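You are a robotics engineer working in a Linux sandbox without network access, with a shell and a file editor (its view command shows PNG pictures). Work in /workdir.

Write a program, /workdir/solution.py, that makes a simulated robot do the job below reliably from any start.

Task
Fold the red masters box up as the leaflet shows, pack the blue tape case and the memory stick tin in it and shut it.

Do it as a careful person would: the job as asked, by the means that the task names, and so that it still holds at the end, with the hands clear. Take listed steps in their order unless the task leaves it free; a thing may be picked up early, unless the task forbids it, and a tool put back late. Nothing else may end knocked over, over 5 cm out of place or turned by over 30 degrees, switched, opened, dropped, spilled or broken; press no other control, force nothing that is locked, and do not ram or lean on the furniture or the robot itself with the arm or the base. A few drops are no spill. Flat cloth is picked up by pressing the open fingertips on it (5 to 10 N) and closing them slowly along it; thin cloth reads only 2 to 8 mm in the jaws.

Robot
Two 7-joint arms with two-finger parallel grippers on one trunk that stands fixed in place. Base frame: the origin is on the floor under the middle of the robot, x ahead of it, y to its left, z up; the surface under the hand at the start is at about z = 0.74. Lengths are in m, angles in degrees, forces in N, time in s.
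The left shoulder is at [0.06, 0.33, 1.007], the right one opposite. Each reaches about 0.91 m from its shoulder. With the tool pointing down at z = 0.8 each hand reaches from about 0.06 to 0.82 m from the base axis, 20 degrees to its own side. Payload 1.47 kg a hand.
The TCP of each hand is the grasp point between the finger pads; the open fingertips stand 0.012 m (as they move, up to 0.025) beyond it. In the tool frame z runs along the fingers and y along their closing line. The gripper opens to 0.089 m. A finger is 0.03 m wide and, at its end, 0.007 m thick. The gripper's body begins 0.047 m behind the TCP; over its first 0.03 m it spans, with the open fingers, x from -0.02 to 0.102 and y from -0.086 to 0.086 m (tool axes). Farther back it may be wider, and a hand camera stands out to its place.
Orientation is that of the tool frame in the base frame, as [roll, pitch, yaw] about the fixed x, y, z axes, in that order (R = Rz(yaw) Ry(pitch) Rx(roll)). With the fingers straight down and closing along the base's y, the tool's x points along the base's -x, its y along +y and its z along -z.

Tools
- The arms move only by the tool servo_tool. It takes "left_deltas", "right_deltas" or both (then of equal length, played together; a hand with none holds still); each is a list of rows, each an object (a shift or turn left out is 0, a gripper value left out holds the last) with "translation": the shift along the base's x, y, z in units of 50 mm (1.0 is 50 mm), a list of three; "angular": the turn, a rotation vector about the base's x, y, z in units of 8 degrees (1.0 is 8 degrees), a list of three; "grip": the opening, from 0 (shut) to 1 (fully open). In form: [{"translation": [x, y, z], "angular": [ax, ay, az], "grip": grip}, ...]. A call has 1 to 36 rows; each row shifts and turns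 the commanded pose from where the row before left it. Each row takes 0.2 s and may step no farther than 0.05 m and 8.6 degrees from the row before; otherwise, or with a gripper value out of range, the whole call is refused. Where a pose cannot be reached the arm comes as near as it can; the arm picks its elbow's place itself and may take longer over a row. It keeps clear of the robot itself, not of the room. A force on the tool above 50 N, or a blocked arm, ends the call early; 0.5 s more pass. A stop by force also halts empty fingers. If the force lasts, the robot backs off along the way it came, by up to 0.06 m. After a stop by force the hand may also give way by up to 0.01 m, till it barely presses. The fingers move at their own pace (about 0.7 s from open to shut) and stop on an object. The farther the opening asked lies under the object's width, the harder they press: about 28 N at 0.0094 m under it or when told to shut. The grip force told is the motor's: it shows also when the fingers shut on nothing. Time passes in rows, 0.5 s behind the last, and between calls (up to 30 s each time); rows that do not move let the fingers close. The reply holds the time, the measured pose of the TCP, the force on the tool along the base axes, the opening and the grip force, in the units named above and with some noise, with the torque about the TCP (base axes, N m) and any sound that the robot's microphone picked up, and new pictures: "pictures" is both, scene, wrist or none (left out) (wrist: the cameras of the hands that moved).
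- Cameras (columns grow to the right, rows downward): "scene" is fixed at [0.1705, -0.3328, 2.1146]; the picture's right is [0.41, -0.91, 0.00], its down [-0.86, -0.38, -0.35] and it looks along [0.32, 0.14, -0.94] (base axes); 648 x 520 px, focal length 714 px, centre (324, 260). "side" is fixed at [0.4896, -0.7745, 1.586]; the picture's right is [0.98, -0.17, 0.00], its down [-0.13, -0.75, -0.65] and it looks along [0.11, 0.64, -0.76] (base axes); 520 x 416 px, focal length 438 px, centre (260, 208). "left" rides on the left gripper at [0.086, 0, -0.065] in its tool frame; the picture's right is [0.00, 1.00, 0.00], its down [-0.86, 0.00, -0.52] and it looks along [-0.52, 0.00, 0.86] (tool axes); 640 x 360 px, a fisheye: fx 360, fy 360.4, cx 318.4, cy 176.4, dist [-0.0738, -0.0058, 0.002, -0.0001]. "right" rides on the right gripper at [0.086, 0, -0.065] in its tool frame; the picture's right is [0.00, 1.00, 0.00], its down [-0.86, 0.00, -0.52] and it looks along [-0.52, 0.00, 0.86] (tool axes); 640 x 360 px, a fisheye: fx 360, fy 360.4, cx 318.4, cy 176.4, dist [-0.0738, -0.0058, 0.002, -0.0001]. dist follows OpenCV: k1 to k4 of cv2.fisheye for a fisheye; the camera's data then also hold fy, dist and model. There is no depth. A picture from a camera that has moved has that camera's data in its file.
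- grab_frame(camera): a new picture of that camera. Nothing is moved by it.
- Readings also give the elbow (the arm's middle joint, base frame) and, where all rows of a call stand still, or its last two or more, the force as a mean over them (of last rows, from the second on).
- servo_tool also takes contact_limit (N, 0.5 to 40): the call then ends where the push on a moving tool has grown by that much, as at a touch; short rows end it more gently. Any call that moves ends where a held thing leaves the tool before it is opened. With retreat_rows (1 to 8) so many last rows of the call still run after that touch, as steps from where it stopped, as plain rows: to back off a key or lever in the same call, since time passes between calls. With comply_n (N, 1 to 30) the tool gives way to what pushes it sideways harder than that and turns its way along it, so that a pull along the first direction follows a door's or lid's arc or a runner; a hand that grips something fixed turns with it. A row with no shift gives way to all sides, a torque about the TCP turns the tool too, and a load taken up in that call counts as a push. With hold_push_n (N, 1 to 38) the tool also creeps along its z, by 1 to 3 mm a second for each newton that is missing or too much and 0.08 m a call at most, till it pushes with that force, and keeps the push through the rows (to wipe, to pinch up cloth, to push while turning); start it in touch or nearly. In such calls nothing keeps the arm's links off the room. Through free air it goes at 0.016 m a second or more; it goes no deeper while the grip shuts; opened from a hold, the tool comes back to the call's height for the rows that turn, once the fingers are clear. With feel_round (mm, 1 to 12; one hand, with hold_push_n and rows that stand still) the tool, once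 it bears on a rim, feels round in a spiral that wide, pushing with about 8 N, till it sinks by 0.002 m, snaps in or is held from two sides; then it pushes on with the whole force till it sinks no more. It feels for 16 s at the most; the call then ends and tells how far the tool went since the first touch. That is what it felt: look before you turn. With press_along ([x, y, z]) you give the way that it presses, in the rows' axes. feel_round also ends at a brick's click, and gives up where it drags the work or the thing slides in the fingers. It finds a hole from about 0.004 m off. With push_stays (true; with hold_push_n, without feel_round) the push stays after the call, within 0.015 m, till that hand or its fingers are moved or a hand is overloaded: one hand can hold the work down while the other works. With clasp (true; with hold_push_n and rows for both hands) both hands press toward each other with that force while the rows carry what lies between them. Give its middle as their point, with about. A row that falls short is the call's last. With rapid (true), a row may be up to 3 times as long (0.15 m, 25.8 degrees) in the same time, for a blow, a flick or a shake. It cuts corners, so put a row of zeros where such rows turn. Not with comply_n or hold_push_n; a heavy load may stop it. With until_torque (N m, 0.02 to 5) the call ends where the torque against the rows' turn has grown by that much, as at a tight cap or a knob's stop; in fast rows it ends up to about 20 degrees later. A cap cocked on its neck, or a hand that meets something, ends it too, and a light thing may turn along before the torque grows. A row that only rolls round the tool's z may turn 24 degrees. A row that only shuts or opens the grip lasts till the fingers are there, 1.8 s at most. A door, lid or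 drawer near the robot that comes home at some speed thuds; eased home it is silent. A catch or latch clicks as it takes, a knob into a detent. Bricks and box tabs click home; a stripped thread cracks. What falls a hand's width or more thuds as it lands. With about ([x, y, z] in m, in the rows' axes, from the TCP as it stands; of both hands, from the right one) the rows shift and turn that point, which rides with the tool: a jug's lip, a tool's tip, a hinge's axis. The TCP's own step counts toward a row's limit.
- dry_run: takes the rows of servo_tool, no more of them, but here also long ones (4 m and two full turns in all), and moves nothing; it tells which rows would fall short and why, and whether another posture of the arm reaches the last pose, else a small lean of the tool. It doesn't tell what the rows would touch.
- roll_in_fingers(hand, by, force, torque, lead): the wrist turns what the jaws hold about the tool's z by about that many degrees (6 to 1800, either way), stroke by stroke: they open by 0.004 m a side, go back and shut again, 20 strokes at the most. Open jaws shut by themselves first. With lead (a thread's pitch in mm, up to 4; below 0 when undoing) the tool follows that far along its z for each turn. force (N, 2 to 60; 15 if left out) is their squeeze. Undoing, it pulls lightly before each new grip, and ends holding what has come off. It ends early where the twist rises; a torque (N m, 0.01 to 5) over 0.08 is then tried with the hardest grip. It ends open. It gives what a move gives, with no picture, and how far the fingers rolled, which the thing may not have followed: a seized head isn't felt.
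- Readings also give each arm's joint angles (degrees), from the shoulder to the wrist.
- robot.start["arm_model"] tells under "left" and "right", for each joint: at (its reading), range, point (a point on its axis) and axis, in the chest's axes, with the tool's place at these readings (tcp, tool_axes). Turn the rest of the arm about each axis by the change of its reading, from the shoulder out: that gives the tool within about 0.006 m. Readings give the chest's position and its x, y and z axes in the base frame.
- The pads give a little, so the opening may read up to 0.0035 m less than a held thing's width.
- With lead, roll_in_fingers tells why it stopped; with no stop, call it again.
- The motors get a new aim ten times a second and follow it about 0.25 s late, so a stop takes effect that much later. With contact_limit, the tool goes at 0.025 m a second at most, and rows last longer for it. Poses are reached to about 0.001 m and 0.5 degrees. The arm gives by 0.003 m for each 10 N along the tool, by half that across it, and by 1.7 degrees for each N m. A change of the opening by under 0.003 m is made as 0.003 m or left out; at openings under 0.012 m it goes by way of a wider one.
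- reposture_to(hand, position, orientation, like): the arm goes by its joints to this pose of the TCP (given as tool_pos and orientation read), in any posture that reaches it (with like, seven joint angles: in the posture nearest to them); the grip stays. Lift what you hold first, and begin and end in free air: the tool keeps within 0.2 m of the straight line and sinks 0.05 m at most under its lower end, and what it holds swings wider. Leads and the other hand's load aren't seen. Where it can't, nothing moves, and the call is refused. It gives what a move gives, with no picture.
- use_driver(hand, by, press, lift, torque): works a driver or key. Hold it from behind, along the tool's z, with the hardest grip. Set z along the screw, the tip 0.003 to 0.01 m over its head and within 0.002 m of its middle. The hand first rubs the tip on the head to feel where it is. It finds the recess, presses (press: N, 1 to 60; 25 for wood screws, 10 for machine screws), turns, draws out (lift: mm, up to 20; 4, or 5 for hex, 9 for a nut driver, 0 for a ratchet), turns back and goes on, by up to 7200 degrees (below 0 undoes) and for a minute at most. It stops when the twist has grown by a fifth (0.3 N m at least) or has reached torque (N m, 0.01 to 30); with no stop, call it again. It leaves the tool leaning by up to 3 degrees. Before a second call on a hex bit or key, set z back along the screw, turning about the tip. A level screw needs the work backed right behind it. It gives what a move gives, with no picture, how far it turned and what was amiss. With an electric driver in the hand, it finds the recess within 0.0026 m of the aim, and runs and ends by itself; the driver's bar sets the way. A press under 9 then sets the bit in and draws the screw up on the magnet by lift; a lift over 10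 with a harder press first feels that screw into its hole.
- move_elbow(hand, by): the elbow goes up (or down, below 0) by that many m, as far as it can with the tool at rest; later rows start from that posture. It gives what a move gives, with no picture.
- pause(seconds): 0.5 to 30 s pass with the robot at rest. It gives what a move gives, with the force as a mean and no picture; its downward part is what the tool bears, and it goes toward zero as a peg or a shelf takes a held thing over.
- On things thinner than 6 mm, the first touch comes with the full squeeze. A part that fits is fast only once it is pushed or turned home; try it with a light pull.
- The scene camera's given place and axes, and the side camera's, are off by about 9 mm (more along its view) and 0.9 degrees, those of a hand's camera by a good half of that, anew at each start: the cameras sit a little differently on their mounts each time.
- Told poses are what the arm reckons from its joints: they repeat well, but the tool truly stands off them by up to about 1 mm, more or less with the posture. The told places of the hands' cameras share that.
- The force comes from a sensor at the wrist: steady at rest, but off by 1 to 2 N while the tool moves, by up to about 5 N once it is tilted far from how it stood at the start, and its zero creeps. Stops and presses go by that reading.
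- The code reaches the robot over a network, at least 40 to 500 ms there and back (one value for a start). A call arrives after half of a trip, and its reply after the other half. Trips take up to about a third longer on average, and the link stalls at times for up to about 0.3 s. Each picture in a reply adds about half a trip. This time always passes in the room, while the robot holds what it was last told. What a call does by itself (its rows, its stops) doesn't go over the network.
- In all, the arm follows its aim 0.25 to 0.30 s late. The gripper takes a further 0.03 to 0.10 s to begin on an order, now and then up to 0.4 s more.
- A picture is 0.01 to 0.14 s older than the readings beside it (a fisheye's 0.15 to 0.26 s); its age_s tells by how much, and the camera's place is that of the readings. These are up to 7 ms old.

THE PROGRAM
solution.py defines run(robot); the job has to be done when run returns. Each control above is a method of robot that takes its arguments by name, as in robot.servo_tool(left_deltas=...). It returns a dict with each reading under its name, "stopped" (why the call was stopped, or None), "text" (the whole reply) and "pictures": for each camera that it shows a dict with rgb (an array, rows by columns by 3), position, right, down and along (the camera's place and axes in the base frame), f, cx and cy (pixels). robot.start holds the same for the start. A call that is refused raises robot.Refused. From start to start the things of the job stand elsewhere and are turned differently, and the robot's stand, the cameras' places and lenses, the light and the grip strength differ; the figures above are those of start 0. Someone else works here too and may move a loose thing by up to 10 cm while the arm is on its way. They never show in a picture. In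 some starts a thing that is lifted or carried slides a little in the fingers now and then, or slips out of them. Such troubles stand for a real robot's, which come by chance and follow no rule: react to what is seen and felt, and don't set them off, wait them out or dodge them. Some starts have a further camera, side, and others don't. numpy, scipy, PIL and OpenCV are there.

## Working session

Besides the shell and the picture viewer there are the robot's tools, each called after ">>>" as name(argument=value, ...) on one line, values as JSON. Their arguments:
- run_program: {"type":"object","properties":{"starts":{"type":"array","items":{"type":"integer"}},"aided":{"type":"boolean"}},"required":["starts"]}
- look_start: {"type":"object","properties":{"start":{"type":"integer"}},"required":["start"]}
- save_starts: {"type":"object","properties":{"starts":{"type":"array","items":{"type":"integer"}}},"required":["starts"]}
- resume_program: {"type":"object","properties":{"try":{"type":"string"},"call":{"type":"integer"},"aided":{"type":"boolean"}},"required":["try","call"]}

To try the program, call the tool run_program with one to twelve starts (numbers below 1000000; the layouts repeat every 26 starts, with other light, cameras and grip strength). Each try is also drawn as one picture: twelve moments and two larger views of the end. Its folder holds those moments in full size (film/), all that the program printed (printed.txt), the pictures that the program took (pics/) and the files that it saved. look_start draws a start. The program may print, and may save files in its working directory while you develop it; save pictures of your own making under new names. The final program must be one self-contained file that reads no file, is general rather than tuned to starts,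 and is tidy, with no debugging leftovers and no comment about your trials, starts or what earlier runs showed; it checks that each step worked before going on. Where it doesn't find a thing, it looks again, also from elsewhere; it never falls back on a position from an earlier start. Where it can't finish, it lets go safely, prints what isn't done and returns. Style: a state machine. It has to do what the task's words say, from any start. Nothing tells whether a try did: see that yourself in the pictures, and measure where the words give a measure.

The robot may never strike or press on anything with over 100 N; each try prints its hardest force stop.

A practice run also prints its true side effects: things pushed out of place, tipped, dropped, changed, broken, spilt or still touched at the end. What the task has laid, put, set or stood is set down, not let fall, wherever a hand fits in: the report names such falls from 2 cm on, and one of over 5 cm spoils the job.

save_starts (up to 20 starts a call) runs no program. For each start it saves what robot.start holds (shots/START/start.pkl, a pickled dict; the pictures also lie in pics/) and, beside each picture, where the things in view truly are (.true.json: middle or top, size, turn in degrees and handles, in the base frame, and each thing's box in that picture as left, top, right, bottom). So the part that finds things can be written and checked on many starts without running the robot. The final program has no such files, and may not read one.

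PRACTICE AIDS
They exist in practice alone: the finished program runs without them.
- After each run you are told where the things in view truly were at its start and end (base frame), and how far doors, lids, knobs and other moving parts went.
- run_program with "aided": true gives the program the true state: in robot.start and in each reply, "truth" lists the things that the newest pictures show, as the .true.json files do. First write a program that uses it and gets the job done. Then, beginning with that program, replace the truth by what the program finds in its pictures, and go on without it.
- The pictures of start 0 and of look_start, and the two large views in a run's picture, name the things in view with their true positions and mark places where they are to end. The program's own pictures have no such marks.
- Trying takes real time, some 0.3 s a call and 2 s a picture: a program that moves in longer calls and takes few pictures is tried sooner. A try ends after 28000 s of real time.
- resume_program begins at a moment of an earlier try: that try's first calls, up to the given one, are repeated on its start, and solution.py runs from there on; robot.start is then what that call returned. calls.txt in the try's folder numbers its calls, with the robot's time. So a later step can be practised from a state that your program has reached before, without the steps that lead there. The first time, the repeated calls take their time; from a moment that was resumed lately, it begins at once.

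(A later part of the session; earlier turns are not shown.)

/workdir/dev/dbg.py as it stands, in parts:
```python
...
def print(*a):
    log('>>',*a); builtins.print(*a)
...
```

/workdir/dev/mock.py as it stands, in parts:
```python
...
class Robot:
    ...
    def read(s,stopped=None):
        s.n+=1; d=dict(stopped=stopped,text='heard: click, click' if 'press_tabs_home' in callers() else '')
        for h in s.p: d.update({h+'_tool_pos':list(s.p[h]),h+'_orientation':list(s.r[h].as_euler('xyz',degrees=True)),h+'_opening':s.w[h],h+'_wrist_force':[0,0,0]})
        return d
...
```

```bash
cd /workdir; cat src/5_*.py
```

```text
# ---------------------------------------------------------------- folding moves, in the box's frame

def lift_edge(hand, box, hinge, out, length, azimuth):
    """Raise a panel that lies flat: push a pad against its free edge, and follow the edge upward."""
    push = 15

    def pad(distance, z):
        return corner([*(hinge + out * distance), z], out * 20, azimuth, out * 7, 40)

    def height():
        return hand.measured(box)[2] - pad(0, 0)[2]

    distance, z = length + 6, -1.5
    hand.lower(box, pad(distance, 4))
    free = hand.force(box)
    for advance in [8] + [4] * 8:
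        hand.move(box, pad(distance, z), step=3, still=2)
        force = hand.force(box) - free
        z = max(-6, z + np.clip((force[2] - 5) * 0.4, -1.5, 1.5))
        if force[:2] @ out > push - 1.5:
            break
        distance -= advance if advance > 4 else min(advance, push - force[:2] @ out)
    else:
        raise StepFailed('the pad found no edge to push')
    ground, reached = height(), 0
    z += 0.4 * np.clip(force[2], 0, 5)
    for angle in (7, 15, 24, 34, 45, 56):
        felt = (hand.force(box) - free)[:2] @ out
        if felt < 4:
            break
        z += max(0, length * sin(angle) - height() + ground)
        distance -= np.clip(push * cos(angle) - felt + 1, -2, 6) + length * (cos(reached) - cos(angle))
        reached = angle
        hand.move(box, pad(distance, z), step=3, still=2)
    hand.move(box, [pad(length + 6, length * 0.7), pad(length + 10, 45)], step=15)
    if reached < 34:
        raise StepFailed('the edge slipped off the pad')


def overfold(hand, box, hinge, out, length, azimuth, top):
    """Push a raised panel over to the angle top with the shut fingers, and hold it till its crease has set."""
    half = abs(out @ [cos(azimuth), sin(azimuth)]) * 8 + 7

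    def finger(distance, z):
        return tip(*(hinge + out * (distance + half)), z, azimuth)

    def behind(angle, radius=length - 7):
        return finger(radius * cos(angle) + 1.5 * sin(angle), 1.5 + radius * sin(angle) - 1.5 * cos(angle))

    hand.lower(box, finger(length + 6, 4))
    hand.move(box, [finger(length - 4, 4), finger(length * cos(45) - 4, 8), finger(length * cos(65) - 3, 16)], step=4)
    height = behind(top, length)[2]
    end = finger(length * cos(top) - 6, height)
    hand.move(box, [behind(angle) for angle in np.linspace(90, top - 15, 5)] + [end], step=6, still=4)
    for _ in range(3):
        short = hand.measured(box)[2] - height
        if short < 0.5:
            break
        end[2] -= short
        hand.move(box, end, still=3)
    hand.wait(3)
    hand.move(box, [changed(end, length + 8), finger(10, 70)], step=6)


def fold_ear(hand, box, side, end):
    """Sweep an ear of a standing side inward, well past square."""
    def behind(angle, z=None):
        along, normal = np.array([end * cos(angle), -side * sin(angle)]), np.array([end * sin(angle), side * cos(angle)])
        place = [end * EAR_HINGE, side * 93] + 28 * along + (1.5 + np.abs(normal) @ [7, 15]) * normal
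        return tip(*place, z or np.interp(angle, [60, 110, 130], [6, 14, 7]), 90 * side)

    hand.lower(box, behind(-55))
    hand.move(box, [behind(angle) for angle in range(-45, 146, 10)], still=12)
    hand.move(box, [behind(angle) for angle in range(125, 59, -20)] + [behind(60, 70)])


def square_side(hand, box, side):
    """Nudge a side inward till its ears stand on the floor."""
    hand.lower(box, tip(0, side * 122, 30, 90 * side))
    hand.move(box, tip(0, side * 103, 30, 90 * side), step=2, contact_limit=4)
    hand.move(box, [tip(0, side * 122, 32, 90 * side), tip(0, side * 130, 70, 90 * side)])


def strip_point(folds, distance, offset=1.5):
    """A point (x, z) on the outer face of the inner wall, for the three fold angles of the front strip."""
    point, angle = np.array([FRONT_HINGE, 1.5]), 0
    for fold, length in zip(folds, (WALL, WALL_TOP, distance)):
        angle += fold
        point = point + length * np.array([-cos(angle), sin(angle)])
    return point + offset * np.array([-sin(angle), -cos(angle)])


def raise_front(hand, box):
    """Raise the flat front strip. One finger lifts its edge a little by friction, the other gets under it."""
    def fingers(x, z, drop=0, twist=0, lean=0):
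        return corner([x - 25 * abs(sin(twist)), 0, z - drop * 22 / 51], (15, 0), -twist,
                      (lean, -np.degrees(np.arcsin(drop / 51))), 44)

    def under(angle):
        if angle > 70:
            x, z = strip_point((angle, 0, 0), 17)
            return fingers(x + 4, z, lean=-20)
        lean, depth = np.interp(angle, [10, 30], [0, 20]), np.interp(angle, [10, 50], [8, 18])
        x, z = strip_point((angle, 0, 0), INNER_WALL + 0.6)
        return fingers(x + depth * sin(lean) + np.interp(angle, [10, 30], [6, 4]), z - depth * cos(lean), lean=-lean)

    hand.lower(box, fingers(-160, 4, twist=5))
    free = hand.force(box)
    hand.move(box, fingers(-160, -2, twist=5), step=2, still=2)
    ground, x = hand.measured(box)[2] - 0.3, -149
    for _ in range(5):
        hand.move(box, fingers(x, ground, twist=5), step=3, still=2)
        missing = 8 + (hand.force(box) - free)[0]
        if missing < 1.5:
            break
        x += min(4, missing)
    else:
        raise StepFailed('the finger found no edge to push')
    hand.move(box, fingers(x + 1, ground + 15, 11, 5), step=3, still=1)
    hand.move(box, [fingers(x + 1, ground + 15, 11, twist) for twist in (2.5, 0, -2.5, -5)], still=1)
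    hand.move(box, [fingers(x + 1, ground + 5, 0, -5), fingers(x + 1, ground + 5)], step=5, still=1)
    hand.move(box, [under(angle) for angle in (15, 20, 25, 30, 40, 50, 60, 70, 80, 90)], step=6, still=3)
    hand.move(box, [under(angle) for angle in (70, 50, 35)] + [fingers(-165, 45)], step=15)


def crease_wall_top(hand, box):
    """Push the raised strip upright and then over, so that its two creases set."""
    def finger(x, z):
        return tip(x - 7, 0, z, 90)

    hand.travel(box, finger(-160, 35))
    hand.move(box, [finger(*strip_point((angle, 0, 0), 31)) for angle in range(25, 91, 13)], step=10)
    for point in ((-66, 78), (-54, 75), (-46, 68), (-40, 59), (-38.5, 50), (-39, 43), (-44, 39), (-54, 38)):
        hand.move(box, finger(*point), step=4)
    hand.press(25)
    hand.wait(3)
    hand.rise(55)
    hand.move(box, [finger(-75, 70), finger(-100, 70)], step=8)


def roll_inner_wall(hand, box):
    """With one pad outside the front wall, draw the inner wall down and against it with the other."""
    def pad(x, z, lean, width=None):
        width = width or (x + 75) / cos(lean)
        return corner([x, 0, z], (width / 2, 0), 90, (lean, 0), width)

    arc = [pad(FRONT_HINGE - 3 + 58 * sin(angle), 58 * cos(angle), -27, 40) for angle in range(-30, 31, 10)]
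    hand.travel(box, arc[0], 70)
    hand.move(box, arc, step=5, still=1)
    hand.move(box, pad(-45, 41, -20), step=3, still=2)
    hand.move(box, pad(-45, 32, -15), step=3, still=2)
    hand.move(box, [pad(-45, 22, -8), pad(-46, 12, 0), pad(-46, 4, 0)], step=3, still=2)
    for z in (6, 11, 16, 21):
        hand.move(box, tip(-68, 0, z, 90), step=2.5, still=4)
        if hand.opening() < 10.5:
            break
    thickness = hand.opening()
    hand.grip(44)
    hand.rise(75)
    if thickness > 12:
        raise StepFailed('the inner wall did not come down')


def press_tabs_home(hand, box):
    """Press on the front wall's top; over each tab as well, if they have not both clicked."""
    for y in (0, 50, -50):
        hand.travel(box, tip(-66, y, 52, 90), 60)
        hand.move(box, tip(-66, y, 20, 90), step=2, contact_limit=25)
        hand.rise(70)
        if hand.clicks >= 2:
            return


def crease_back_wall(hand, box):
    """With the front wall in the fingers, tip the tray up about the back wall's crease and down again."""
    x, y, z, azimuth = hand.aimed(box)[:4]
    path = [corner([BACK_HINGE + (1.5 - z) * -sin(angle), y, 1.5 + (z - 1.5) * cos(angle)], (BACK_HINGE - x, 0),
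                   azimuth, (angle, 0)) for angle in range(0, 61, 5)]
    try:
        hand.move(box, path, step=15, still=5)
    finally:
        hand.move(box, [pose for pose in path[::-1] if pose[4] < hand.aimed(box)[4] + 3], step=15, still=1)


def flatten_lid(hand, box, back):
    """Press the lid on the table and keep it there."""
    def on_lid(angle):
        return corner([BACK_HINGE + 88 * cos(angle), 0, 5 + 88 * sin(angle)], (-7, 0), -90, (-28, 0))

    hand.travel(box, on_lid(back + 15))
    hand.move(box, [on_lid(angle) for angle in np.linspace(back + 15, 0, 6)], step=6, still=2)
    hand.press(35, give=0)


def lid_point(back, lid, distance):
    """A point (x, z) on the lid's outer face."""
    angle = back + lid
    return np.array([BACK_HINGE + WALL * cos(back) + distance * cos(angle) + 1.5 * sin(angle),
                     1.5 + WALL * sin(back) + distance * sin(angle) - 1.5 * cos(angle)])


def raise_lid(pusher, holder, box, back):
    """Swing the lid up and half way over, while the holder keeps the front wall on the table."""
    def finger(point):
        return corner([point[0], 0, point[1]], (-15, 0), 0, (15, 0))

    def under_edge(angle):
        return lid_point(angle, 0, 134.4) - 25 * np.array([sin(15), cos(15)])

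    holder.lower(box, tip(-75, 0, 47, 180, (-20, 0)))
    holder.press(15, give=0)
    pusher.lower(box, finger(under_edge(back) + [20, -5]))
    pusher.move(box, [finger(under_edge(angle)) for angle in np.arange(back, 76, 5)]
                + [finger(lid_point(89, lid, 110)) for lid in (0, 10, 20, 30, 40)], step=10)


def tuck_lid(pusher, guide, box):
    """The pusher's open fingers bring the lid down and back the box, while the guide pushes the flap in."""
    lean, width, backing = 25, 58, BACK_HINGE + 3

    def cupped(lid):
        x = backing - width * cos(lean)
        return corner([x, 0, RIM + (BACK_HINGE - x) * cos(lid + 1) / sin(lid + 1)], (-width / 2, 0), -90, (lean, 0), width)

    def lower_lid(lid):
        goal = cupped(lid)
        pose = changed(pusher.aimed(box), goal[2] + pusher.aimed(box)[2] - pusher.measured(box)[2])
        for _ in range(4):
            pusher.move(box, pose, step=3, still=2)
            short = pusher.measured(box)[2] - goal[2]
            if short < 0.8:
                return
            if pusher.force(box)[2] > 22:
                break
            pose[2] -= min(5, 1.3 * short)
        raise StepFailed('the lid jams')

    def ramp(x, z=45):
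        return corner([x, 0, z], (15, 0), 180, (-6, 0))

    x, z = lid_point(90, 40, 80)
    pusher.move(box, [corner([x, 0, z], (-7, 0), -90, (lean, 0)), changed(cupped(42), cupped(42)[2] + 3)], step=5, still=2)
    guide.fly(box, [tip(-78, 0, 50, 180, (-20, 0)), tip(-108, 0, 52, 180, (-15, 0))], step=5)
    guide.fly(box, ramp(-90), step=10)
    guide.holding = False
    lower_lid(71)
    x = -54
    for _ in range(4):
        guide.move(box, ramp(x), step=4, still=2)
        pusher.reading = guide.reading
        short = ramp(-57)[0] - guide.measured(box)[0] + pusher.measured(box)[0] - cupped(71)[0]
        if short < 1:
            break
        x += min(6, 1.3 * short)
    lower_lid(80)
    guide.move(box, [ramp(-75), ramp(-130, 80)], step=6)
    lower_lid(87.5)
    pusher.wait(2)
    pusher.move(box, [pusher.aimed(box) + [3, 0, 12, 0, 0, 0, 0], pusher.aimed(box) + [10, 0, 50, 0, 0, 0, 0]], step=5)
```

```bash
cd /workdir; cat src/6_*.py
```

```text
# ---------------------------------------------------------------- the job

SIDES_PLACE, LID_PLACE = Frame(500, 140, 0), Frame(510, -30, 90)
TAPE_ASIDE, TIN_ASIDE = Frame(520, 440, 0), Frame(500, -330, 90)
TABLE = Frame(510, 0)
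LID_PANELS = (('wing', 1), ('wing', -1), 'flap')

Fold = namedtuple('Fold', 'hinge out length top least')
FOLDS = {'flap': Fold(np.array([FLAP_HINGE, 0]), np.array([1, 0]), FLAP, 130, 62),
         **{('wing', s): Fold(np.array([190, s * WING_HINGE]), np.array([0, s]), WING, 160, 85) for s in (1, -1)},
         **{('side', s): Fold(np.array([0, s * SIDE_HINGE]), np.array([0, s]), WALL, 148, 81) for s in (1, -1)}}


def side_stages(side):
    return [{('side', side): angle, ('ear', side, 1): ear, ('ear', side, -1): ear}
            for angle, ear in ((0, 0), (28, 0), (60, 0), (87, -15))]


FRONT_STAGES = [dict(zip(('front', 'wall top', 'inner'), angles))
                for angles in ((0, 0, 0), (22, 0, 0), (44, 1, 1), (52, 56, 15), (89, 85, 95))]
LID_STAGES = [{'back': back, 'lid': lid} for back, lid in ((20, 0), (50, 25), (52, 55), (85, 55), (88, 75), (88, 93))]


class Job:
    """What is known of the things, and one method for each state. A state looks, and answers True
    if its goal is met. If not, it acts, and is then entered again."""

    def __init__(self, robot):
        self.robot = robot
        self.left, self.right = Hand(robot, 'left'), Hand(robot, 'right')
        self.hands = {1: self.left, -1: self.right}
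        self.fixed_cameras = [name for name in ('scene', 'side') if name in robot.start['pictures']]
        self.mounts = {name: np.zeros(6) for name in ('left', 'right', 'scene', 'side')}
        self.tape, self.tin = Item('tape case', (80, 57, 16), True), Item('tin', (94, 44, 17), False)
        self.box, self.angles = None, dict.fromkeys(BOX.panels, 0)
        self.pressed = set()

    # looking

    def view(self, camera):
        return View(self.robot.grab_frame(camera=camera)['pictures'][camera], self.mounts[camera])

    def view_from(self, hand, frame, x, y, z, azimuth):
        hand.travel(frame, tip(*hand.nearest_in_reach(frame, x, y), z, azimuth, width=FULL_OPENING))
        return self.view(hand.name)

    def find_box(self):
        """Search the whole table for the box."""
        self.let_go()
        for camera in self.fixed_cameras:
            view = self.view(camera)
            frame = search_box(view, self.angles)
            if frame:
                frame, _, count, _ = fit_box([view], frame, self.angles)
                if count > 60:
                    self.box = frame
                    return
        raise StepFailed('the box is not to be seen')

    def fit(self, view, loose=(), stages=(), least=0.8, reaches=(14, 7, 4, 3)):
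        """Fit the box to a view. From each list of stages (fold angles) the one that fits best is taken."""
        frame, angles = self.box, self.angles
        for options in stages or [[{}]]:
            fits = [fit_box([view], frame, {**angles, **option}, loose, reaches=reaches) for option in options]
            frame, angles, count, share = max(fits, key=lambda fit: fit[3])
        if count < 40 or share < least:
            raise StepFailed('the box does not look as expected')
        self.box, self.angles = frame, angles

    def overview(self, hand):
        """A view along the box from the end that is nearer to the robot, with the other hand out of the way."""
        self.hands[-hand.side].park()
        if cos(self.box.yaw) < -0.5:
            return self.view_from(hand, self.box, 90, 0, 190, 0)
        return self.view_from(hand, self.box, -50, 0, 190, 180)

    def measure_box(self, hand, loose=(), stages=(), least=0.8):
        """Measure the box, and search for it anew if it has been moved."""
        try:
            self.fit(self.overview(hand), loose, stages, least)
        except StepFailed:
            self.find_box()
            self.fit(self.overview(hand), loose, stages, least, reaches=(40, 20, 10, 5, 3))

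    def guesses(self, item):
        if item.frame:
            yield item.frame
        self.let_go()
        for camera in self.fixed_cameras:
            yield from search_item(self.view(camera), item, TABLE, 230, 560)[:3]
        yield from (Frame(490, y) for y in (400, 270, 140, 10, -120, -250, -380))

    def find_item(self, item):
        """Look where the item was, then where the fixed cameras show its like, then all along the table."""
        for guess in self.guesses(item):
            hand = self.hands[1 if guess.y > 0 else -1]
            self.hands[-hand.side].park()
            view = self.view_from(hand, WORLD, min(guess.x, 560), guess.y + 15 * hand.side, 150, 90 * hand.side)
            places = search_item(view, item, Frame(guess.x, guess.y), 200, 160, item.frame if guess is item.frame else None)
            if places:
                item.frame = places[0]
                return hand
        raise StepFailed(f'the {item.name} is not to be seen')

    # handling the items

    def floor_under(self, frame):
        x, y, _ = np.abs(self.box.to_local(frame.origin))
        return CARD * (x < BACK_HINGE and y < SIDE_HINGE)

    def pick(self, hand, item):
        """Grip the item across its width, looking at it again from just above."""
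        for _ in range(5):
            floor = self.floor_under(item.frame)
            pose = tip(item.frame.x, item.frame.y, 3 + floor, either_way(item.frame.yaw, 50 * hand.side), width=item.width)
            width = item.width + (14 if floor else 28)
            hand.travel(WORLD, changed(pose, 55, width))
            frame, sharpness = fit_item(self.view(hand.name), item, item.frame)
            if sharpness < SHARP:
                hand = self.find_item(item)
                continue
            still, item.frame = frame.distance(item.frame) < 6, frame
            if still:
                pose[:2] = frame.x, frame.y
                hand.lower(WORLD, widened(pose, width))
                hand.take(item.width - 7, item.width - 1)
                return hand
        raise StepFailed(f'the {item.name} does not lie still')

    def carry(self, hand, item, stations):
        """Take the item through the stations (frame, height), set it down at the last one and let go."""
        start = hand.aimed(WORLD)
        ground = start[2] - self.floor_under(item.frame)
        path = [tip(frame.x, frame.y, ground + height, either_way(frame.yaw, 50 * hand.side), width=hand.width)
                for frame, height in stations]
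        try:
            hand.move(WORLD, changed(start, path[0][2]), step=12)
            hand.move(WORLD, path, step=25)
            hand.check_load()
        finally:
            item.frame = Frame(*hand.measured(WORLD)[[0, 1, 3]])
        hand.set_down()

    def put_aside(self, hand, item, goal):
        self.carry(self.pick(hand, item), item, [(goal, 12)])

    def is_packed(self, item):
        x, y, _ = self.box.to_local(item.corners()).T
        return -54 < x.min() and x.max() < 69 and np.abs(y).max() < 83

    def pack(self, item, y):
        """Lay the item in the tray at y. From beyond the lid it goes round the lid's far side."""
        def at(x, y, yaw):
            return Frame(*self.box.to_world([x, y, 0])[:2], self.box.yaw + yaw)

        self.bring_box(self.right, LID_PLACE, ['back'])
        hand = self.find_item(item)
        place = self.box.to_local(item.frame.origin)
        if self.is_packed(item) and abs(place[1] - y) < 9:
            return True
        over = RIM + 6
        stations = [(at(8, y, 0), over)]
        if place[0] > 130:
            stations[:0] = [(at(min(place[0], 370), -155, -90), 12), (at(110, -155, -90), 12), (at(100, -155, -90), over)]
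        self.carry(self.pick(hand, item), item, stations)

    # handling the box

    def hold_box(self, holder, pose, worker, viewpoint):
        """Press the box on the table with one hand, and measure it again with the other."""
        holder.lower(self.box, pose)
        holder.press(35)
        expected = self.box
        self.fit(self.view_from(worker, self.box, *viewpoint), least=0.5)
        if not self.box.near(expected, 12, 4):
            raise StepFailed('the box has moved')

    def hold_for_side(self, worker, side):
        self.hold_box(self.hands[-worker.side], tip(0, -40 * side, 11, -90 * side, (0, -16 * side), 50),
                      worker, (30, 130 * side, 170, 90 * side))

    def pinch(self, hand, pose, thickness):
        hand.lower(self.box, widened(pose, 36))
        hand.take(0, thickness)

    def bring_box(self, hand, goal, loose=(), stages=()):
        """Measure the box and, if it is not at the goal, slide it there by a standing side."""
        for _ in range(4):
            self.measure_box(hand, loose, stages)
            if self.box.near(goal, 15, 6):
                return
            side = 1 if self.angles['side', 1] > 70 else -1
            self.box = start = Frame(self.box.x, self.box.y, wrap(self.box.yaw, 120))
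            reversed_ = bool(start.yaw - goal.yaw > 100)
            self.right.park()
            self.pinch(self.left, tip(0, side * 92, 14, -180 * reversed_), CARD)
            self.left.slide_with(start, [Frame(500, 80, start.yaw), Frame(500, 80, 0)] * reversed_ + [goal])
            self.box = goal
            self.left.release()
        raise StepFailed('the box does not follow the hand')

    def is_folded(self, name):
        """Card springs back. A panel that falls just short is folded once more, and may then stay a little short."""
        return self.angles[name] > FOLDS[name].least - 5 * (name in self.pressed)

    def fold_panel(self, hand, box, name, lifting_azimuth, pushing_azimuth):
        hinge, out, length, top, least = FOLDS[name]
        if self.angles[name] < 17:
            lift_edge(hand, box, hinge, out, length, lifting_azimuth)
        elif self.angles[name] > least - 12:
            self.pressed.add(name)
            top += 6
        overfold(hand, box, hinge, out, length, pushing_azimuth, top)

    def fold_side(self, worker, side, place=None):
        holder, name = self.hands[-worker.side], ('side', side)
        if place:
            self.bring_box(holder, place, [name], [side_stages(side)])
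        else:
            self.measure_box(holder, [name], [side_stages(side)])
        if self.is_folded(name):
            return True
        self.hold_for_side(worker, side)
        self.fold_panel(worker, self.box, name, either_way(self.box.yaw, 0) - self.box.yaw, 90 * side)

    def fold_ears(self, side):
        worker, holder = self.hands[side], self.hands[-side]
        ears = [('ear', side, end) for end in (-1, 1)]
        self.bring_box(holder, SIDES_PLACE, [('side', side)], [[{ear: -15}, {ear: 83}] for ear in ears])
        ears = [ear for ear in ears if self.angles[ear] < 70]
        if not ears and ('ears', side) in self.pressed:
            return True
        self.hold_for_side(worker, side)
        for ear in ears:
            fold_ear(worker, self.box, *ear[1:])
            self.angles[ear] = 83
        square_side(worker, self.box, side)
        self.pressed.add(('ears', side))

    # the states

    def survey(self):
        """Find the blank, and learn from its outline how the hands' cameras sit on their mounts."""
        for hand in self.hands.values():
            hand.reposture(hand.parking)
            hand.fly(WORLD, hand.parking)
            self.mounts[hand.name][:] = 0
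        self.find_box()
        middle, views = Frame(*self.box.to_world([60, 0, 0])[:2]), []
        for hand in (self.right, self.left):
            for x, y, azimuth in ((-50, 110, 90), (-160, 20, 185), (-110, -30, 250))[:2 + (hand is self.left)]:
                views.append(self.view_from(hand, middle, x, y * hand.side, 200, azimuth * hand.side))
            hand.park()
        self.box = fit_box(views, self.box, self.angles, reaches=(40, 20, 10))[0]
        self.box, _, count, share = fit_box(views, self.box, self.angles, calibrate=True)
        return count > 400 and share > 0.7

    def clear_tape_away(self):
        hand = self.find_item(self.tape)
        if self.tape.frame.distance(TAPE_ASIDE) < 25:
            return True
        self.put_aside(hand, self.tape, TAPE_ASIDE)

    def clear_tin_away(self):
        hand = self.find_item(self.tin)
        if self.tin.corners()[:, 1].max() < -255:
            return True
        self.put_aside(hand, self.tin, TIN_ASIDE)

    def fold_first_side(self):
        return self.fold_side(self.left, 1 if cos(self.box.yaw) > 0 else -1)

    def fold_right_side(self):
        return self.is_folded(('side', -1)) or self.fold_side(self.right, -1, SIDES_PLACE)

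    def fold_left_side(self):
        return self.is_folded(('side', 1)) or self.fold_side(self.left, 1, SIDES_PLACE)

    def fold_right_ears(self):
        return self.fold_ears(-1)

    def fold_left_ears(self):
        return self.fold_ears(1)

    def fold_front(self):
        holder, worker, viewpoint = self.left, self.right, (-130, 0, 150, 180)
        self.bring_box(holder, LID_PLACE, stages=[FRONT_STAGES])
        if self.angles['inner'] > 80 and 'tabs' in self.pressed:
            return True
        self.hold_box(holder, tip(35, 0, 12, 0, (20, 0), 30), worker, viewpoint)
        if self.angles['front'] < 15:
            raise_front(worker, self.box)
            self.fit(self.view_from(worker, self.box, *viewpoint), stages=[FRONT_STAGES[:3]], least=0.5)
            if self.angles['front'] < 15:
                raise StepFailed('the front wall has not risen')
        if self.angles['wall top'] < 30:
            crease_wall_top(worker, self.box)
        if self.angles['inner'] < 80:
            roll_inner_wall(worker, self.box)
        press_tabs_home(worker, self.box)
        self.pressed.add('tabs')

    def fold_back_wall(self):
        self.bring_box(self.right, LID_PLACE, ['back'], [[{'back': 0}, {'back': 20}]])
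        if self.angles['back'] > 14:
            return True
        self.pinch(self.right, tip(-68, 30, 18, -90), 8.5)
        crease_back_wall(self.right, self.box)
        self.right.release()

    def fold_wings_and_flap(self):
        holder, worker = self.right, self.left
        stages = [[{name: angle} for angle in (0, 27, 60, 85)] for name in LID_PANELS]
        self.bring_box(holder, LID_PLACE, ['back'], stages)
        self.fit(self.view_from(holder, self.box, 185, 0, 190, 180), ['back', *LID_PANELS], stages)
        panels = [name for name in LID_PANELS if not self.is_folded(name)]
        if not panels:
            return True
        flatten_lid(holder, self.box, self.angles['back'])
        view = self.view_from(worker, self.box, 260, 0, 170, 0)
        box, _, _, share = fit_box([view], self.box, {**self.angles, 'floor': self.angles['back']}, ['floor', 'back'])
        if share < 0.5 or not box.near(self.box, 15, 4):
            raise StepFailed('the box has moved')
        for name in panels:
            beyond_lid = tip(300, FOLDS[name].out[1] * 110, 70, 0)
            worker.travel(box, beyond_lid, 70)
            self.fold_panel(worker, box, name, -90 if name == 'flap' else 0, 0)
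            worker.travel(box, beyond_lid, 70)
        worker.park()
        holder.rise()

    def pack_tape(self):
        return self.pack(self.tape, 36)

    def pack_tin(self):
        return self.pack(self.tin, -40)

    def shut_lid(self):
        self.measure_box(self.right, ['back', 'lid'], [LID_STAGES], least=0.6)
        if self.angles['back'] + self.angles['lid'] > 150:
            self.right.park()
            self.fit(self.view_from(self.left, self.box, 0, 60, 130, 90), ['back', 'lid'], [LID_STAGES[-2:]], 0.5)
        if self.angles['back'] + self.angles['lid'] > 174:
            return True
        raise_lid(self.left, self.right, self.box, self.angles['back'])
        tuck_lid(self.left, self.right, self.box)

    def let_go(self, height=110):
        """Set down what is held and take both hands away, the one that holds the box down last."""
        for hand in sorted(self.hands.values(), key=lambda hand: hand.holding):
            try:
                hand.set_down()
                hand.park(height)
            except (StepFailed, self.robot.Refused) as trouble:
                print(f'letting go: {trouble}')


STATES = ('survey', 'clear_tape_away', 'clear_tin_away', 'fold_first_side', 'fold_right_side', 'fold_left_side',
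          'fold_right_ears', 'fold_left_ears', 'fold_front', 'fold_back_wall', 'fold_wings_and_flap',
          'pack_tape', 'pack_tin', 'shut_lid')
MOST_VISITS = 6


def run(robot):
    job, state, visits = Job(robot), 0, 0
    while state < len(STATES) and visits < MOST_VISITS:
        try:
            done = getattr(job, STATES[state])()
        except (StepFailed, robot.Refused) as trouble:
            print(f'{STATES[state]}: {trouble}')
            job.let_go(190)
            done = False
        state, visits = (state + 1, 0) if done else (state, visits + 1)
    job.let_go(190)
    if state < len(STATES):
        print('Not done:', ', '.join(STATES[state:]).replace('_', ' '))
    else:
        print('The box is folded, packed and shut.')
```

```bash
cd /workdir; cat dev/dbg.py; cat dev/c.py; cat B R X L S
```

```text
# ======== debug layer
import pickle, traceback, sys as _sys, builtins
_LOG=open('log.txt','w'); _TR=open('trace.txt','w')
np.set_printoptions(suppress=True,precision=1,linewidth=200)
def log(*a):
    _LOG.write(' '.join(str(x) for x in a)+'\n'); _LOG.flush()
def print(*a):
    log('>>',*a); builtins.print(*a)
SHORT={'left side':('LS',('side',1)),'right side':('RS',('side',-1)),'left front ear':('LF',('ear',1,-1)),'right front ear':('RF',('ear',-1,-1)),'left back ear':('LB',('ear',1,1)),'right back ear':('RB',('ear',-1,1)),'front wall':('FW','front'),'wall top':('WT','wall top'),'inner wall':('IW','inner'),'back wall':('BW','back'),'lid':('LID','lid'),'left lid wing':('LW',('wing',1)),'right lid wing':('RW',('wing',-1)),'lid flap':('FL','flap')}
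KEY={v[1]:(v[0],k) for k,v in SHORT.items()}
class Spy:
    def __init__(s,robot):
        s._r=robot; s.T={}; s.last={}; s.n=0; s.t=0; s.Refused=robot.Refused; s.start=robot.start; s._see(robot.start)
    def _see(s,r):
        s.t=r.get('time',s.t) or s.t
        for t in r.get('truth') or []: s.T[t['name'].replace('red masters box ','')]=t
    def __getattr__(s,k):
        f=getattr(s._r,k)
        def g(**kw):
            r=f(**kw); s.n+=1; s._see(r)
            if 'left_tool_pos' in r:
                c=[n for n in _caller() if n not in ('g','_servo','_follow','move','_tmove','fly','travel','_tpress')]
                _TR.write(f"{s.n} {s.t:.0f} {k[:5]} {'L' if 'left_deltas' in kw else 'R' if 'right_deltas' in kw else '-'} {c[1][:12]}/{c[0][:10]} "+' '.join(f"{h[0].upper()}{to_mm(r[h+'_tool_pos'])} F{np.array(r.get(h+'_mean force',r[h+'_wrist_force']))} w{r[h+'_opening']*1000:.1f}" for h in ('left','right'))+f" J{[[int(j) for j in r[h+'_joint angles']] for h in ('left','right')]}\n"); _TR.flush()
            if r.get('stopped') and 'as was asked' not in r['stopped'] and 'held thing left' not in r['stopped']: log('   STOP',s.n,r['stopped'][:160])
            for l in r['text'].split('\n'):
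                if any(w in l for w in ('out of reach','heard','clear of')): log('   !',s.n,l[:160])
            return r
        return g
    def changes(s):
        return ' '.join(f"{v[0]}={s.T[n]['now']:.0f}" for n,v in SHORT.items() if n in s.T and abs(s.T[n]['now']-s.last.get(n,0))>0.9 and not s.last.update({n:s.T[n]['now']}))
    def frame(s):
        b=s.T.get('red masters box')
        return b and Frame(b['centre'][0]*1000,b['centre'][1]*1000,wrap(b['yaw']+90))
SAVED={}; VISITS={}; MAXV=9; RESUME=None; TRACE=set(); PEEK=set(); STOP_AFTER=None; AFTER=set(); KEEP=[]
def _caller():
    f=_sys._getframe(2); names=[]
    while f: names.append(f.f_code.co_name); f=f.f_back
    return names
_move=Hand.move
def _tmove(self,frame,path,**kw):
    r=_move(self,frame,path,**kw); c=_caller()
    if c[0] in TRACE|PEEK:
        if c[0] in PEEK and SPY.T: SPY.grab_frame(camera=self.name)
        log('    ',c[0][:6],SPY.n,'aim',np.atleast_2d(path)[-1][:3],'at',self.measured(frame)[:3],f'w{self.opening():.1f}','F',self.force(frame),'touch' if r else '',SPY.changes())
    return r
Hand.move=_tmove
_press=Hand.press
def _tpress(self,*a,**k):
    _press(self,*a,**k); c=_caller()
    if c[0] in TRACE|PEEK:
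        if c[0] in PEEK and SPY.T: SPY.grab_frame(camera=self.name)
        log('     press',SPY.n,'at',self.measured(_sys._getframe(1).f_locals.get('box',WORLD))[:3],'F',self.force(WORLD),SPY.changes())
Hand.press=_tpress
_fit_box=fit_box; _SH=[]
def _logfit(who,frame,angles,names,extra):
    F=SPY.frame()
    e=f'err {F.to_local(frame.origin)[:2]} {wrap(frame.yaw-F.yaw):.1f}' if F else f'at {frame.x:.0f},{frame.y:.0f},{frame.yaw:.1f}'
    log('  fit',who,SPY.n,e,extra,*[f"{KEY[k][0] if k in KEY else k}~{angles[k]:.0f}" for k in names],'|',SPY.changes())
def fit_box(views,frame,angles,loose=(),**kw):
    r=_fit_box(views,frame,angles,loose,**kw); c=_caller()
    if 'fit' in c[:2]: _SH.append(f'{r[3]*100:.0f}')
    else: _logfit(c[0][:9],r[0],r[1],loose,f'{r[2]} {r[3]:.2f}')
    return r
_jfit=Job.fit
def _tfit(self,view,loose=(),stages=(),*a,**kw):
    _SH.clear(); c=_caller()
    KEEP.append(dict(n=SPY.n,lens={**view.lens,'rgb':cv2.imencode('.png',np.asarray(view.lens['rgb'],np.uint8))[1]},mount=view.mount.copy(),frame=(self.box.x,self.box.y,self.box.yaw),angles=dict(self.angles),loose=loose,stages=stages,truth=dict(SPY.T),who=c[:4]))
    try: _jfit(self,view,loose,stages,*a,**kw)
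    finally: _logfit(c[0][:7],self.box,self.angles,list(dict.fromkeys([*loose,*[k for o in stages for k in o[0] if k[0]!='ear']])),'/'.join(_SH))
Job.fit=_tfit
_find=Job.find_item
def _tfind(self,item):
    h=_find(self,item); t=[t for n,t in SPY.T.items() if item.name in n]
    log('  item',item.name,SPY.n,f'{item.frame.x:.0f},{item.frame.y:.0f},{item.frame.yaw:.0f}',*[f"true {to_mm(t['centre'])} {t['yaw']:.0f} tilt {t['tilt']}" for t in t]); return h
Job.find_item=_tfind
def _wrap_after(name):
    f=globals()[name]
    def g(hand,*a,**k):
        r=f(hand,*a,**k)
        if SPY.T and name in AFTER: SPY.grab_frame(camera='scene'); log('  after',name,SPY.n,SPY.changes())
        return r
    globals()[name]=g
for _n in ('lift_edge','overfold','fold_ear','square_side','raise_front','crease_wall_top','roll_inner_wall','press_tabs_home','crease_back_wall','raise_lid','tuck_lid'): _wrap_after(_n)
def _wrap_state(name):
    f=getattr(Job,name)
    def g(self):
        key=name+(str(VISITS[name]) if VISITS.get(name) else ''); VISITS[name]=VISITS.get(name,0)+1
        log(f'[{key}] call {SPY.n} t={SPY.t:.0f}')
        if VISITS[name]>MAXV: raise SystemError('stop')
        fr=lambda f:f and (float(f.x),float(f.y),float(f.yaw))
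        SAVED[key]=dict(pressed=list(self.pressed),call=SPY.n,state=name,box=fr(self.box),angles={k:float(v) for k,v in self.angles.items()},mounts={k:v.tolist() for k,v in self.mounts.items()},tape=fr(self.tape.frame),tin=fr(self.tin.frame),cams=self.fixed_cameras)
        open('saved.txt','w').write(repr(SAVED))
        r=f(self)
        if name==STOP_AFTER and r: raise SystemError('stop')
        return r
    setattr(Job,name,g)
for _n in STATES: _wrap_state(_n)
_run=run
def run(robot):
    global SPY
    global STATES
    SPY=Spy(robot)
    if RESUME:
        SPY.n=RESUME['call']; STATES=STATES[STATES.index(RESUME['state']):]
        robot.start.setdefault('pictures',{})
        _init=Job.__init__
        def init(self,r):
            _init(self,r); fr=lambda f:f and Frame(*f)
            self.box=fr(RESUME['box']); self.angles.update(RESUME['angles']); self.pressed=set(RESUME.get('pressed') or []); self.mounts={k:np.array(v) for k,v in RESUME['mounts'].items()}
            self.tape.frame=fr(RESUME['tape']); self.tin.frame=fr(RESUME['tin']); self.fixed_cameras=RESUME['cams']
        Job.__init__=init
        if 'left_tool_pos' not in robot.start: SPY.start={**robot.start,**SPY.pause(seconds=0.5)}
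    try:
        if 'exp' in globals():
            job=Job(SPY); SPY.grab_frame(camera='scene'); log(SPY.changes()); exp(job)
        else: _run(SPY)
    except SystemError: pass
    except Exception: log(traceback.format_exc())
    if SPY.T: SPY.grab_frame(camera='scene'); log('END',' '.join(f"{v[0]}={SPY.T[n]['now']:.0f}" for n,v in SHORT.items() if n in SPY.T))
    log('calls',SPY.n,'t',SPY.t)
    pickle.dump(KEEP,open('fits.pkl','wb'))

def peek(h,box,tag=''):
    SPY.grab_frame(camera=h.name); log('  ',tag,SPY.n,'at',h.measured(box)[:3],f'w{h.opening():.1f}','F',h.force(box),SPY.changes())
AFTER={'raise_front','crease_wall_top','roll_inner_wall','press_tabs_home','raise_lid','tuck_lid'}; PEEK={'roll_inner_wall','tuck_lid','lower_lid'}; MAXV=3
#!/bin/bash
# build solution.py from src/, plus optional debug files
cd /workdir; cat src/*.py "$@" > solution.py; python3 -m pyflakes solution.py 2>/dev/null | head; python3 -c "import ast;ast.parse(open('solution.py').read())"
#!/usr/bin/env python3
# ./R run_prefix state : build solution.py to resume at that state of that run; prints the call number
import sys,glob,os
d=glob.glob(f'/workdir/runs/{sys.argv[1]}*')[0]; S=eval(open(d+'/saved.txt').read())[sys.argv[2]]
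open('/workdir/dev/r.py','w').write('RESUME='+repr(S)+'\n'); os.system('/workdir/B dev/dbg.py dev/c.py dev/r.py'); print(os.path.basename(d),'call',S['call'], 'calls.txt has',len(open(d+'/calls.txt').readlines()))
#!/usr/bin/env python3
# ./X run_prefix state call file : experiment exp(job) from that call, with the job's knowledge as saved at that state
import sys,glob,os
d=glob.glob(f'/workdir/runs/{sys.argv[1]}*')[0]; S=eval(open(d+'/saved.txt').read())[sys.argv[2]]; S['call']=int(sys.argv[3])
open('/workdir/dev/r.py','w').write('RESUME='+repr(S)+'\n'); os.system(f'/workdir/B dev/dbg.py dev/r.py {sys.argv[4]}')
#!/bin/bash
d=$(ls -d /workdir/runs/* | sort -V | tail -1); echo $d; cut -c1-${1:-250} $d/log.txt
#!/bin/bash
# ./S run [pattern] : short summary of each start of a batch
for d in $(ls -d /workdir/runs/$1_* | sort -V); do echo "== $(basename $d)"; grep -E "${2:-^>>|STOP|Trace|Error|END|calls|[0-9]\] call|after (press|tuck)}" $d/log.txt | grep -vE "^\[[a-z_]*1\]" | cut -c1-${3:-170}; done
```

```bash
cd /workdir; cut -c1-200 runs/074_start2/log.txt | sed -n '/fold_front/,$p' | head -50; ls runs/074_start2; python3 -c "
S=eval(open('runs/074_start2/saved.txt').read()); print({k:v['call'] for k,v in S.items()}); print(S['fold_front']['angles'])"; ls start0/pics; cat dev/t7.py | head -40
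```

```text
[fold_front] call 209 t=558
  fit measure 215 err [-2.3 -3. ] 1.1 94/93/85/75/75 FW~0 WT~0 IW~0 | 
  fit measure 222 err [-2.5 -0.3] 0.7 92/91/80/74/70 FW~0 WT~0 IW~0 | 
  fit hold_bo 227 err [-0.2 -0.2] 0.5 93 | 
  after raise_front 238 LS=79 RS=83 FW=44 WT=1 IW=1
  fit fold_fr 240 err [1.3 0.4] 0.3 38/38/63 FW~44 WT~1 IW~1 | 
  after crease_wall_top 257 LS=84 RS=86 LF=83 RF=84 FW=53 WT=34 IW=63
   ! 258 right hand out of reach, approached as far as the arm can: row 4 (row 4: joint 3, 7 at its end (1 is at the shoulder); short by 0.007 m and 6.0 degrees)
>> fold_front: the right arm cannot reach
[fold_front1] call 265 t=709
  fit measure 267 err [-1.   0.5] 1.2 87/86/83/94/86 FW~52 WT~56 IW~15 | 
  fit hold_bo 272 err [ 1.1 -0.7] 1.1 88 | 
   ! 273 right hand out of reach, approached as far as the arm can: row 33 (row 33: joint 3, 7 at its end (1 is at the shoulder); short by 0.003 m and 6.0 degrees)
>> fold_front: the right arm cannot reach
[fold_front2] call 279 t=757
  fit measure 281 err [-0.8  0.8] 1.0 86/85/80/93/73 FW~52 WT~56 IW~15 | 
  fit hold_bo 286 err [ 1.2 -0.5] 0.9 83 | 
   ! 287 right hand out of reach, approached as far as the arm can: row 33 (row 33: joint 3, 7 at its end (1 is at the shoulder); short by 0.003 m and 6.0 degrees)
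>> fold_front: the right arm cannot reach
[fold_front3] call 293 t=805
END LS=84 RS=86 LF=82 RF=84 LB=81 RB=85 FW=52 WT=34 IW=63 BW=0 LID=-0 LW=0 RW=0 FL=0
calls 294 t 805.2
calls.txt
film
film.png
fits.pkl
log.txt
pics
printed.txt
saved.txt
solution.py
trace.txt
{'survey': 0, 'clear_tape_away': 22, 'clear_tape_away1': 34, 'clear_tin_away': 36, 'fold_first_side': 41, 'fold_first_side1': 71, 'fold_right_side': 79, 'fold_right_side1': 119, 'fold_left_side': 127, 'fold_right_ears': 127, 'fold_right_ears1': 147, 'fold_right_ears2': 169, 'fold_left_ears': 177, 'fold_left_ears1': 201, 'fold_front': 209, 'fold_front1': 265, 'fold_front2': 279}
{'floor': 0.0, 'front': 0.0, 'wall top': 0.0, 'inner': 0.0, 'back': 0.0, 'lid': 0.0, 'flap': 0.0, ('side', 1): 82.72037842113937, ('wing', 1): 0.0, ('ear', 1, 1): 83.0, ('ear', 1, -1): 83.0, ('side', -1): 86.9573282529885, ('wing', -1): 0.0, ('ear', -1, 1): 83.0, ('ear', -1, -1): 83.0}
000_left.json
000_left.png
000_right.json
000_right.png
000_scene.json
000_scene.png
000_side.json
000_side.png
import sys,pickle,glob,cv2,numpy as np
sys.path.insert(0,'/workdir')
from solution import *
def overlay(v,frame,angles,sc=2):
    im=cv2.resize(v.rgb[...,::-1].astype(np.uint8),None,fx=sc,fy=sc,interpolation=cv2.INTER_CUBIC)
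    px=v.project(frame.to_world(BOX.folded(angles)[0]))
    for p in px: cv2.circle(im,tuple(np.round(p*sc+(sc-1)/2).astype(int)),1,(0,255,255),-1)
    m=match_outline(v,frame,angles,3)
    for p in m[2]: cv2.circle(im,tuple(np.round(p*sc+(sc-1)/2).astype(int)),2,(0,255,0),-1)
    return im
if __name__=='__main__':
    k=[k for k in pickle.load(open(glob.glob('runs/069*/fits.pkl')[0],'rb')) if k['n']==491][0]
    v=View(*k['views'][0]); a={**dict.fromkeys(BOX.panels,0),**k['angles'],'back':87,'lid':96,'flap':83}
    f=fit_box([v],Frame(*k['frame']),a)[0]
    raw=cv2.resize(v.rgb[...,::-1].astype(np.uint8),None,fx=2,fy=2,interpolation=cv2.INTER_CUBIC)
    cv2.imwrite('v/m.png',np.hstack([raw[180:,300:980],overlay(v,f,a)[180:,300:980]]))
```

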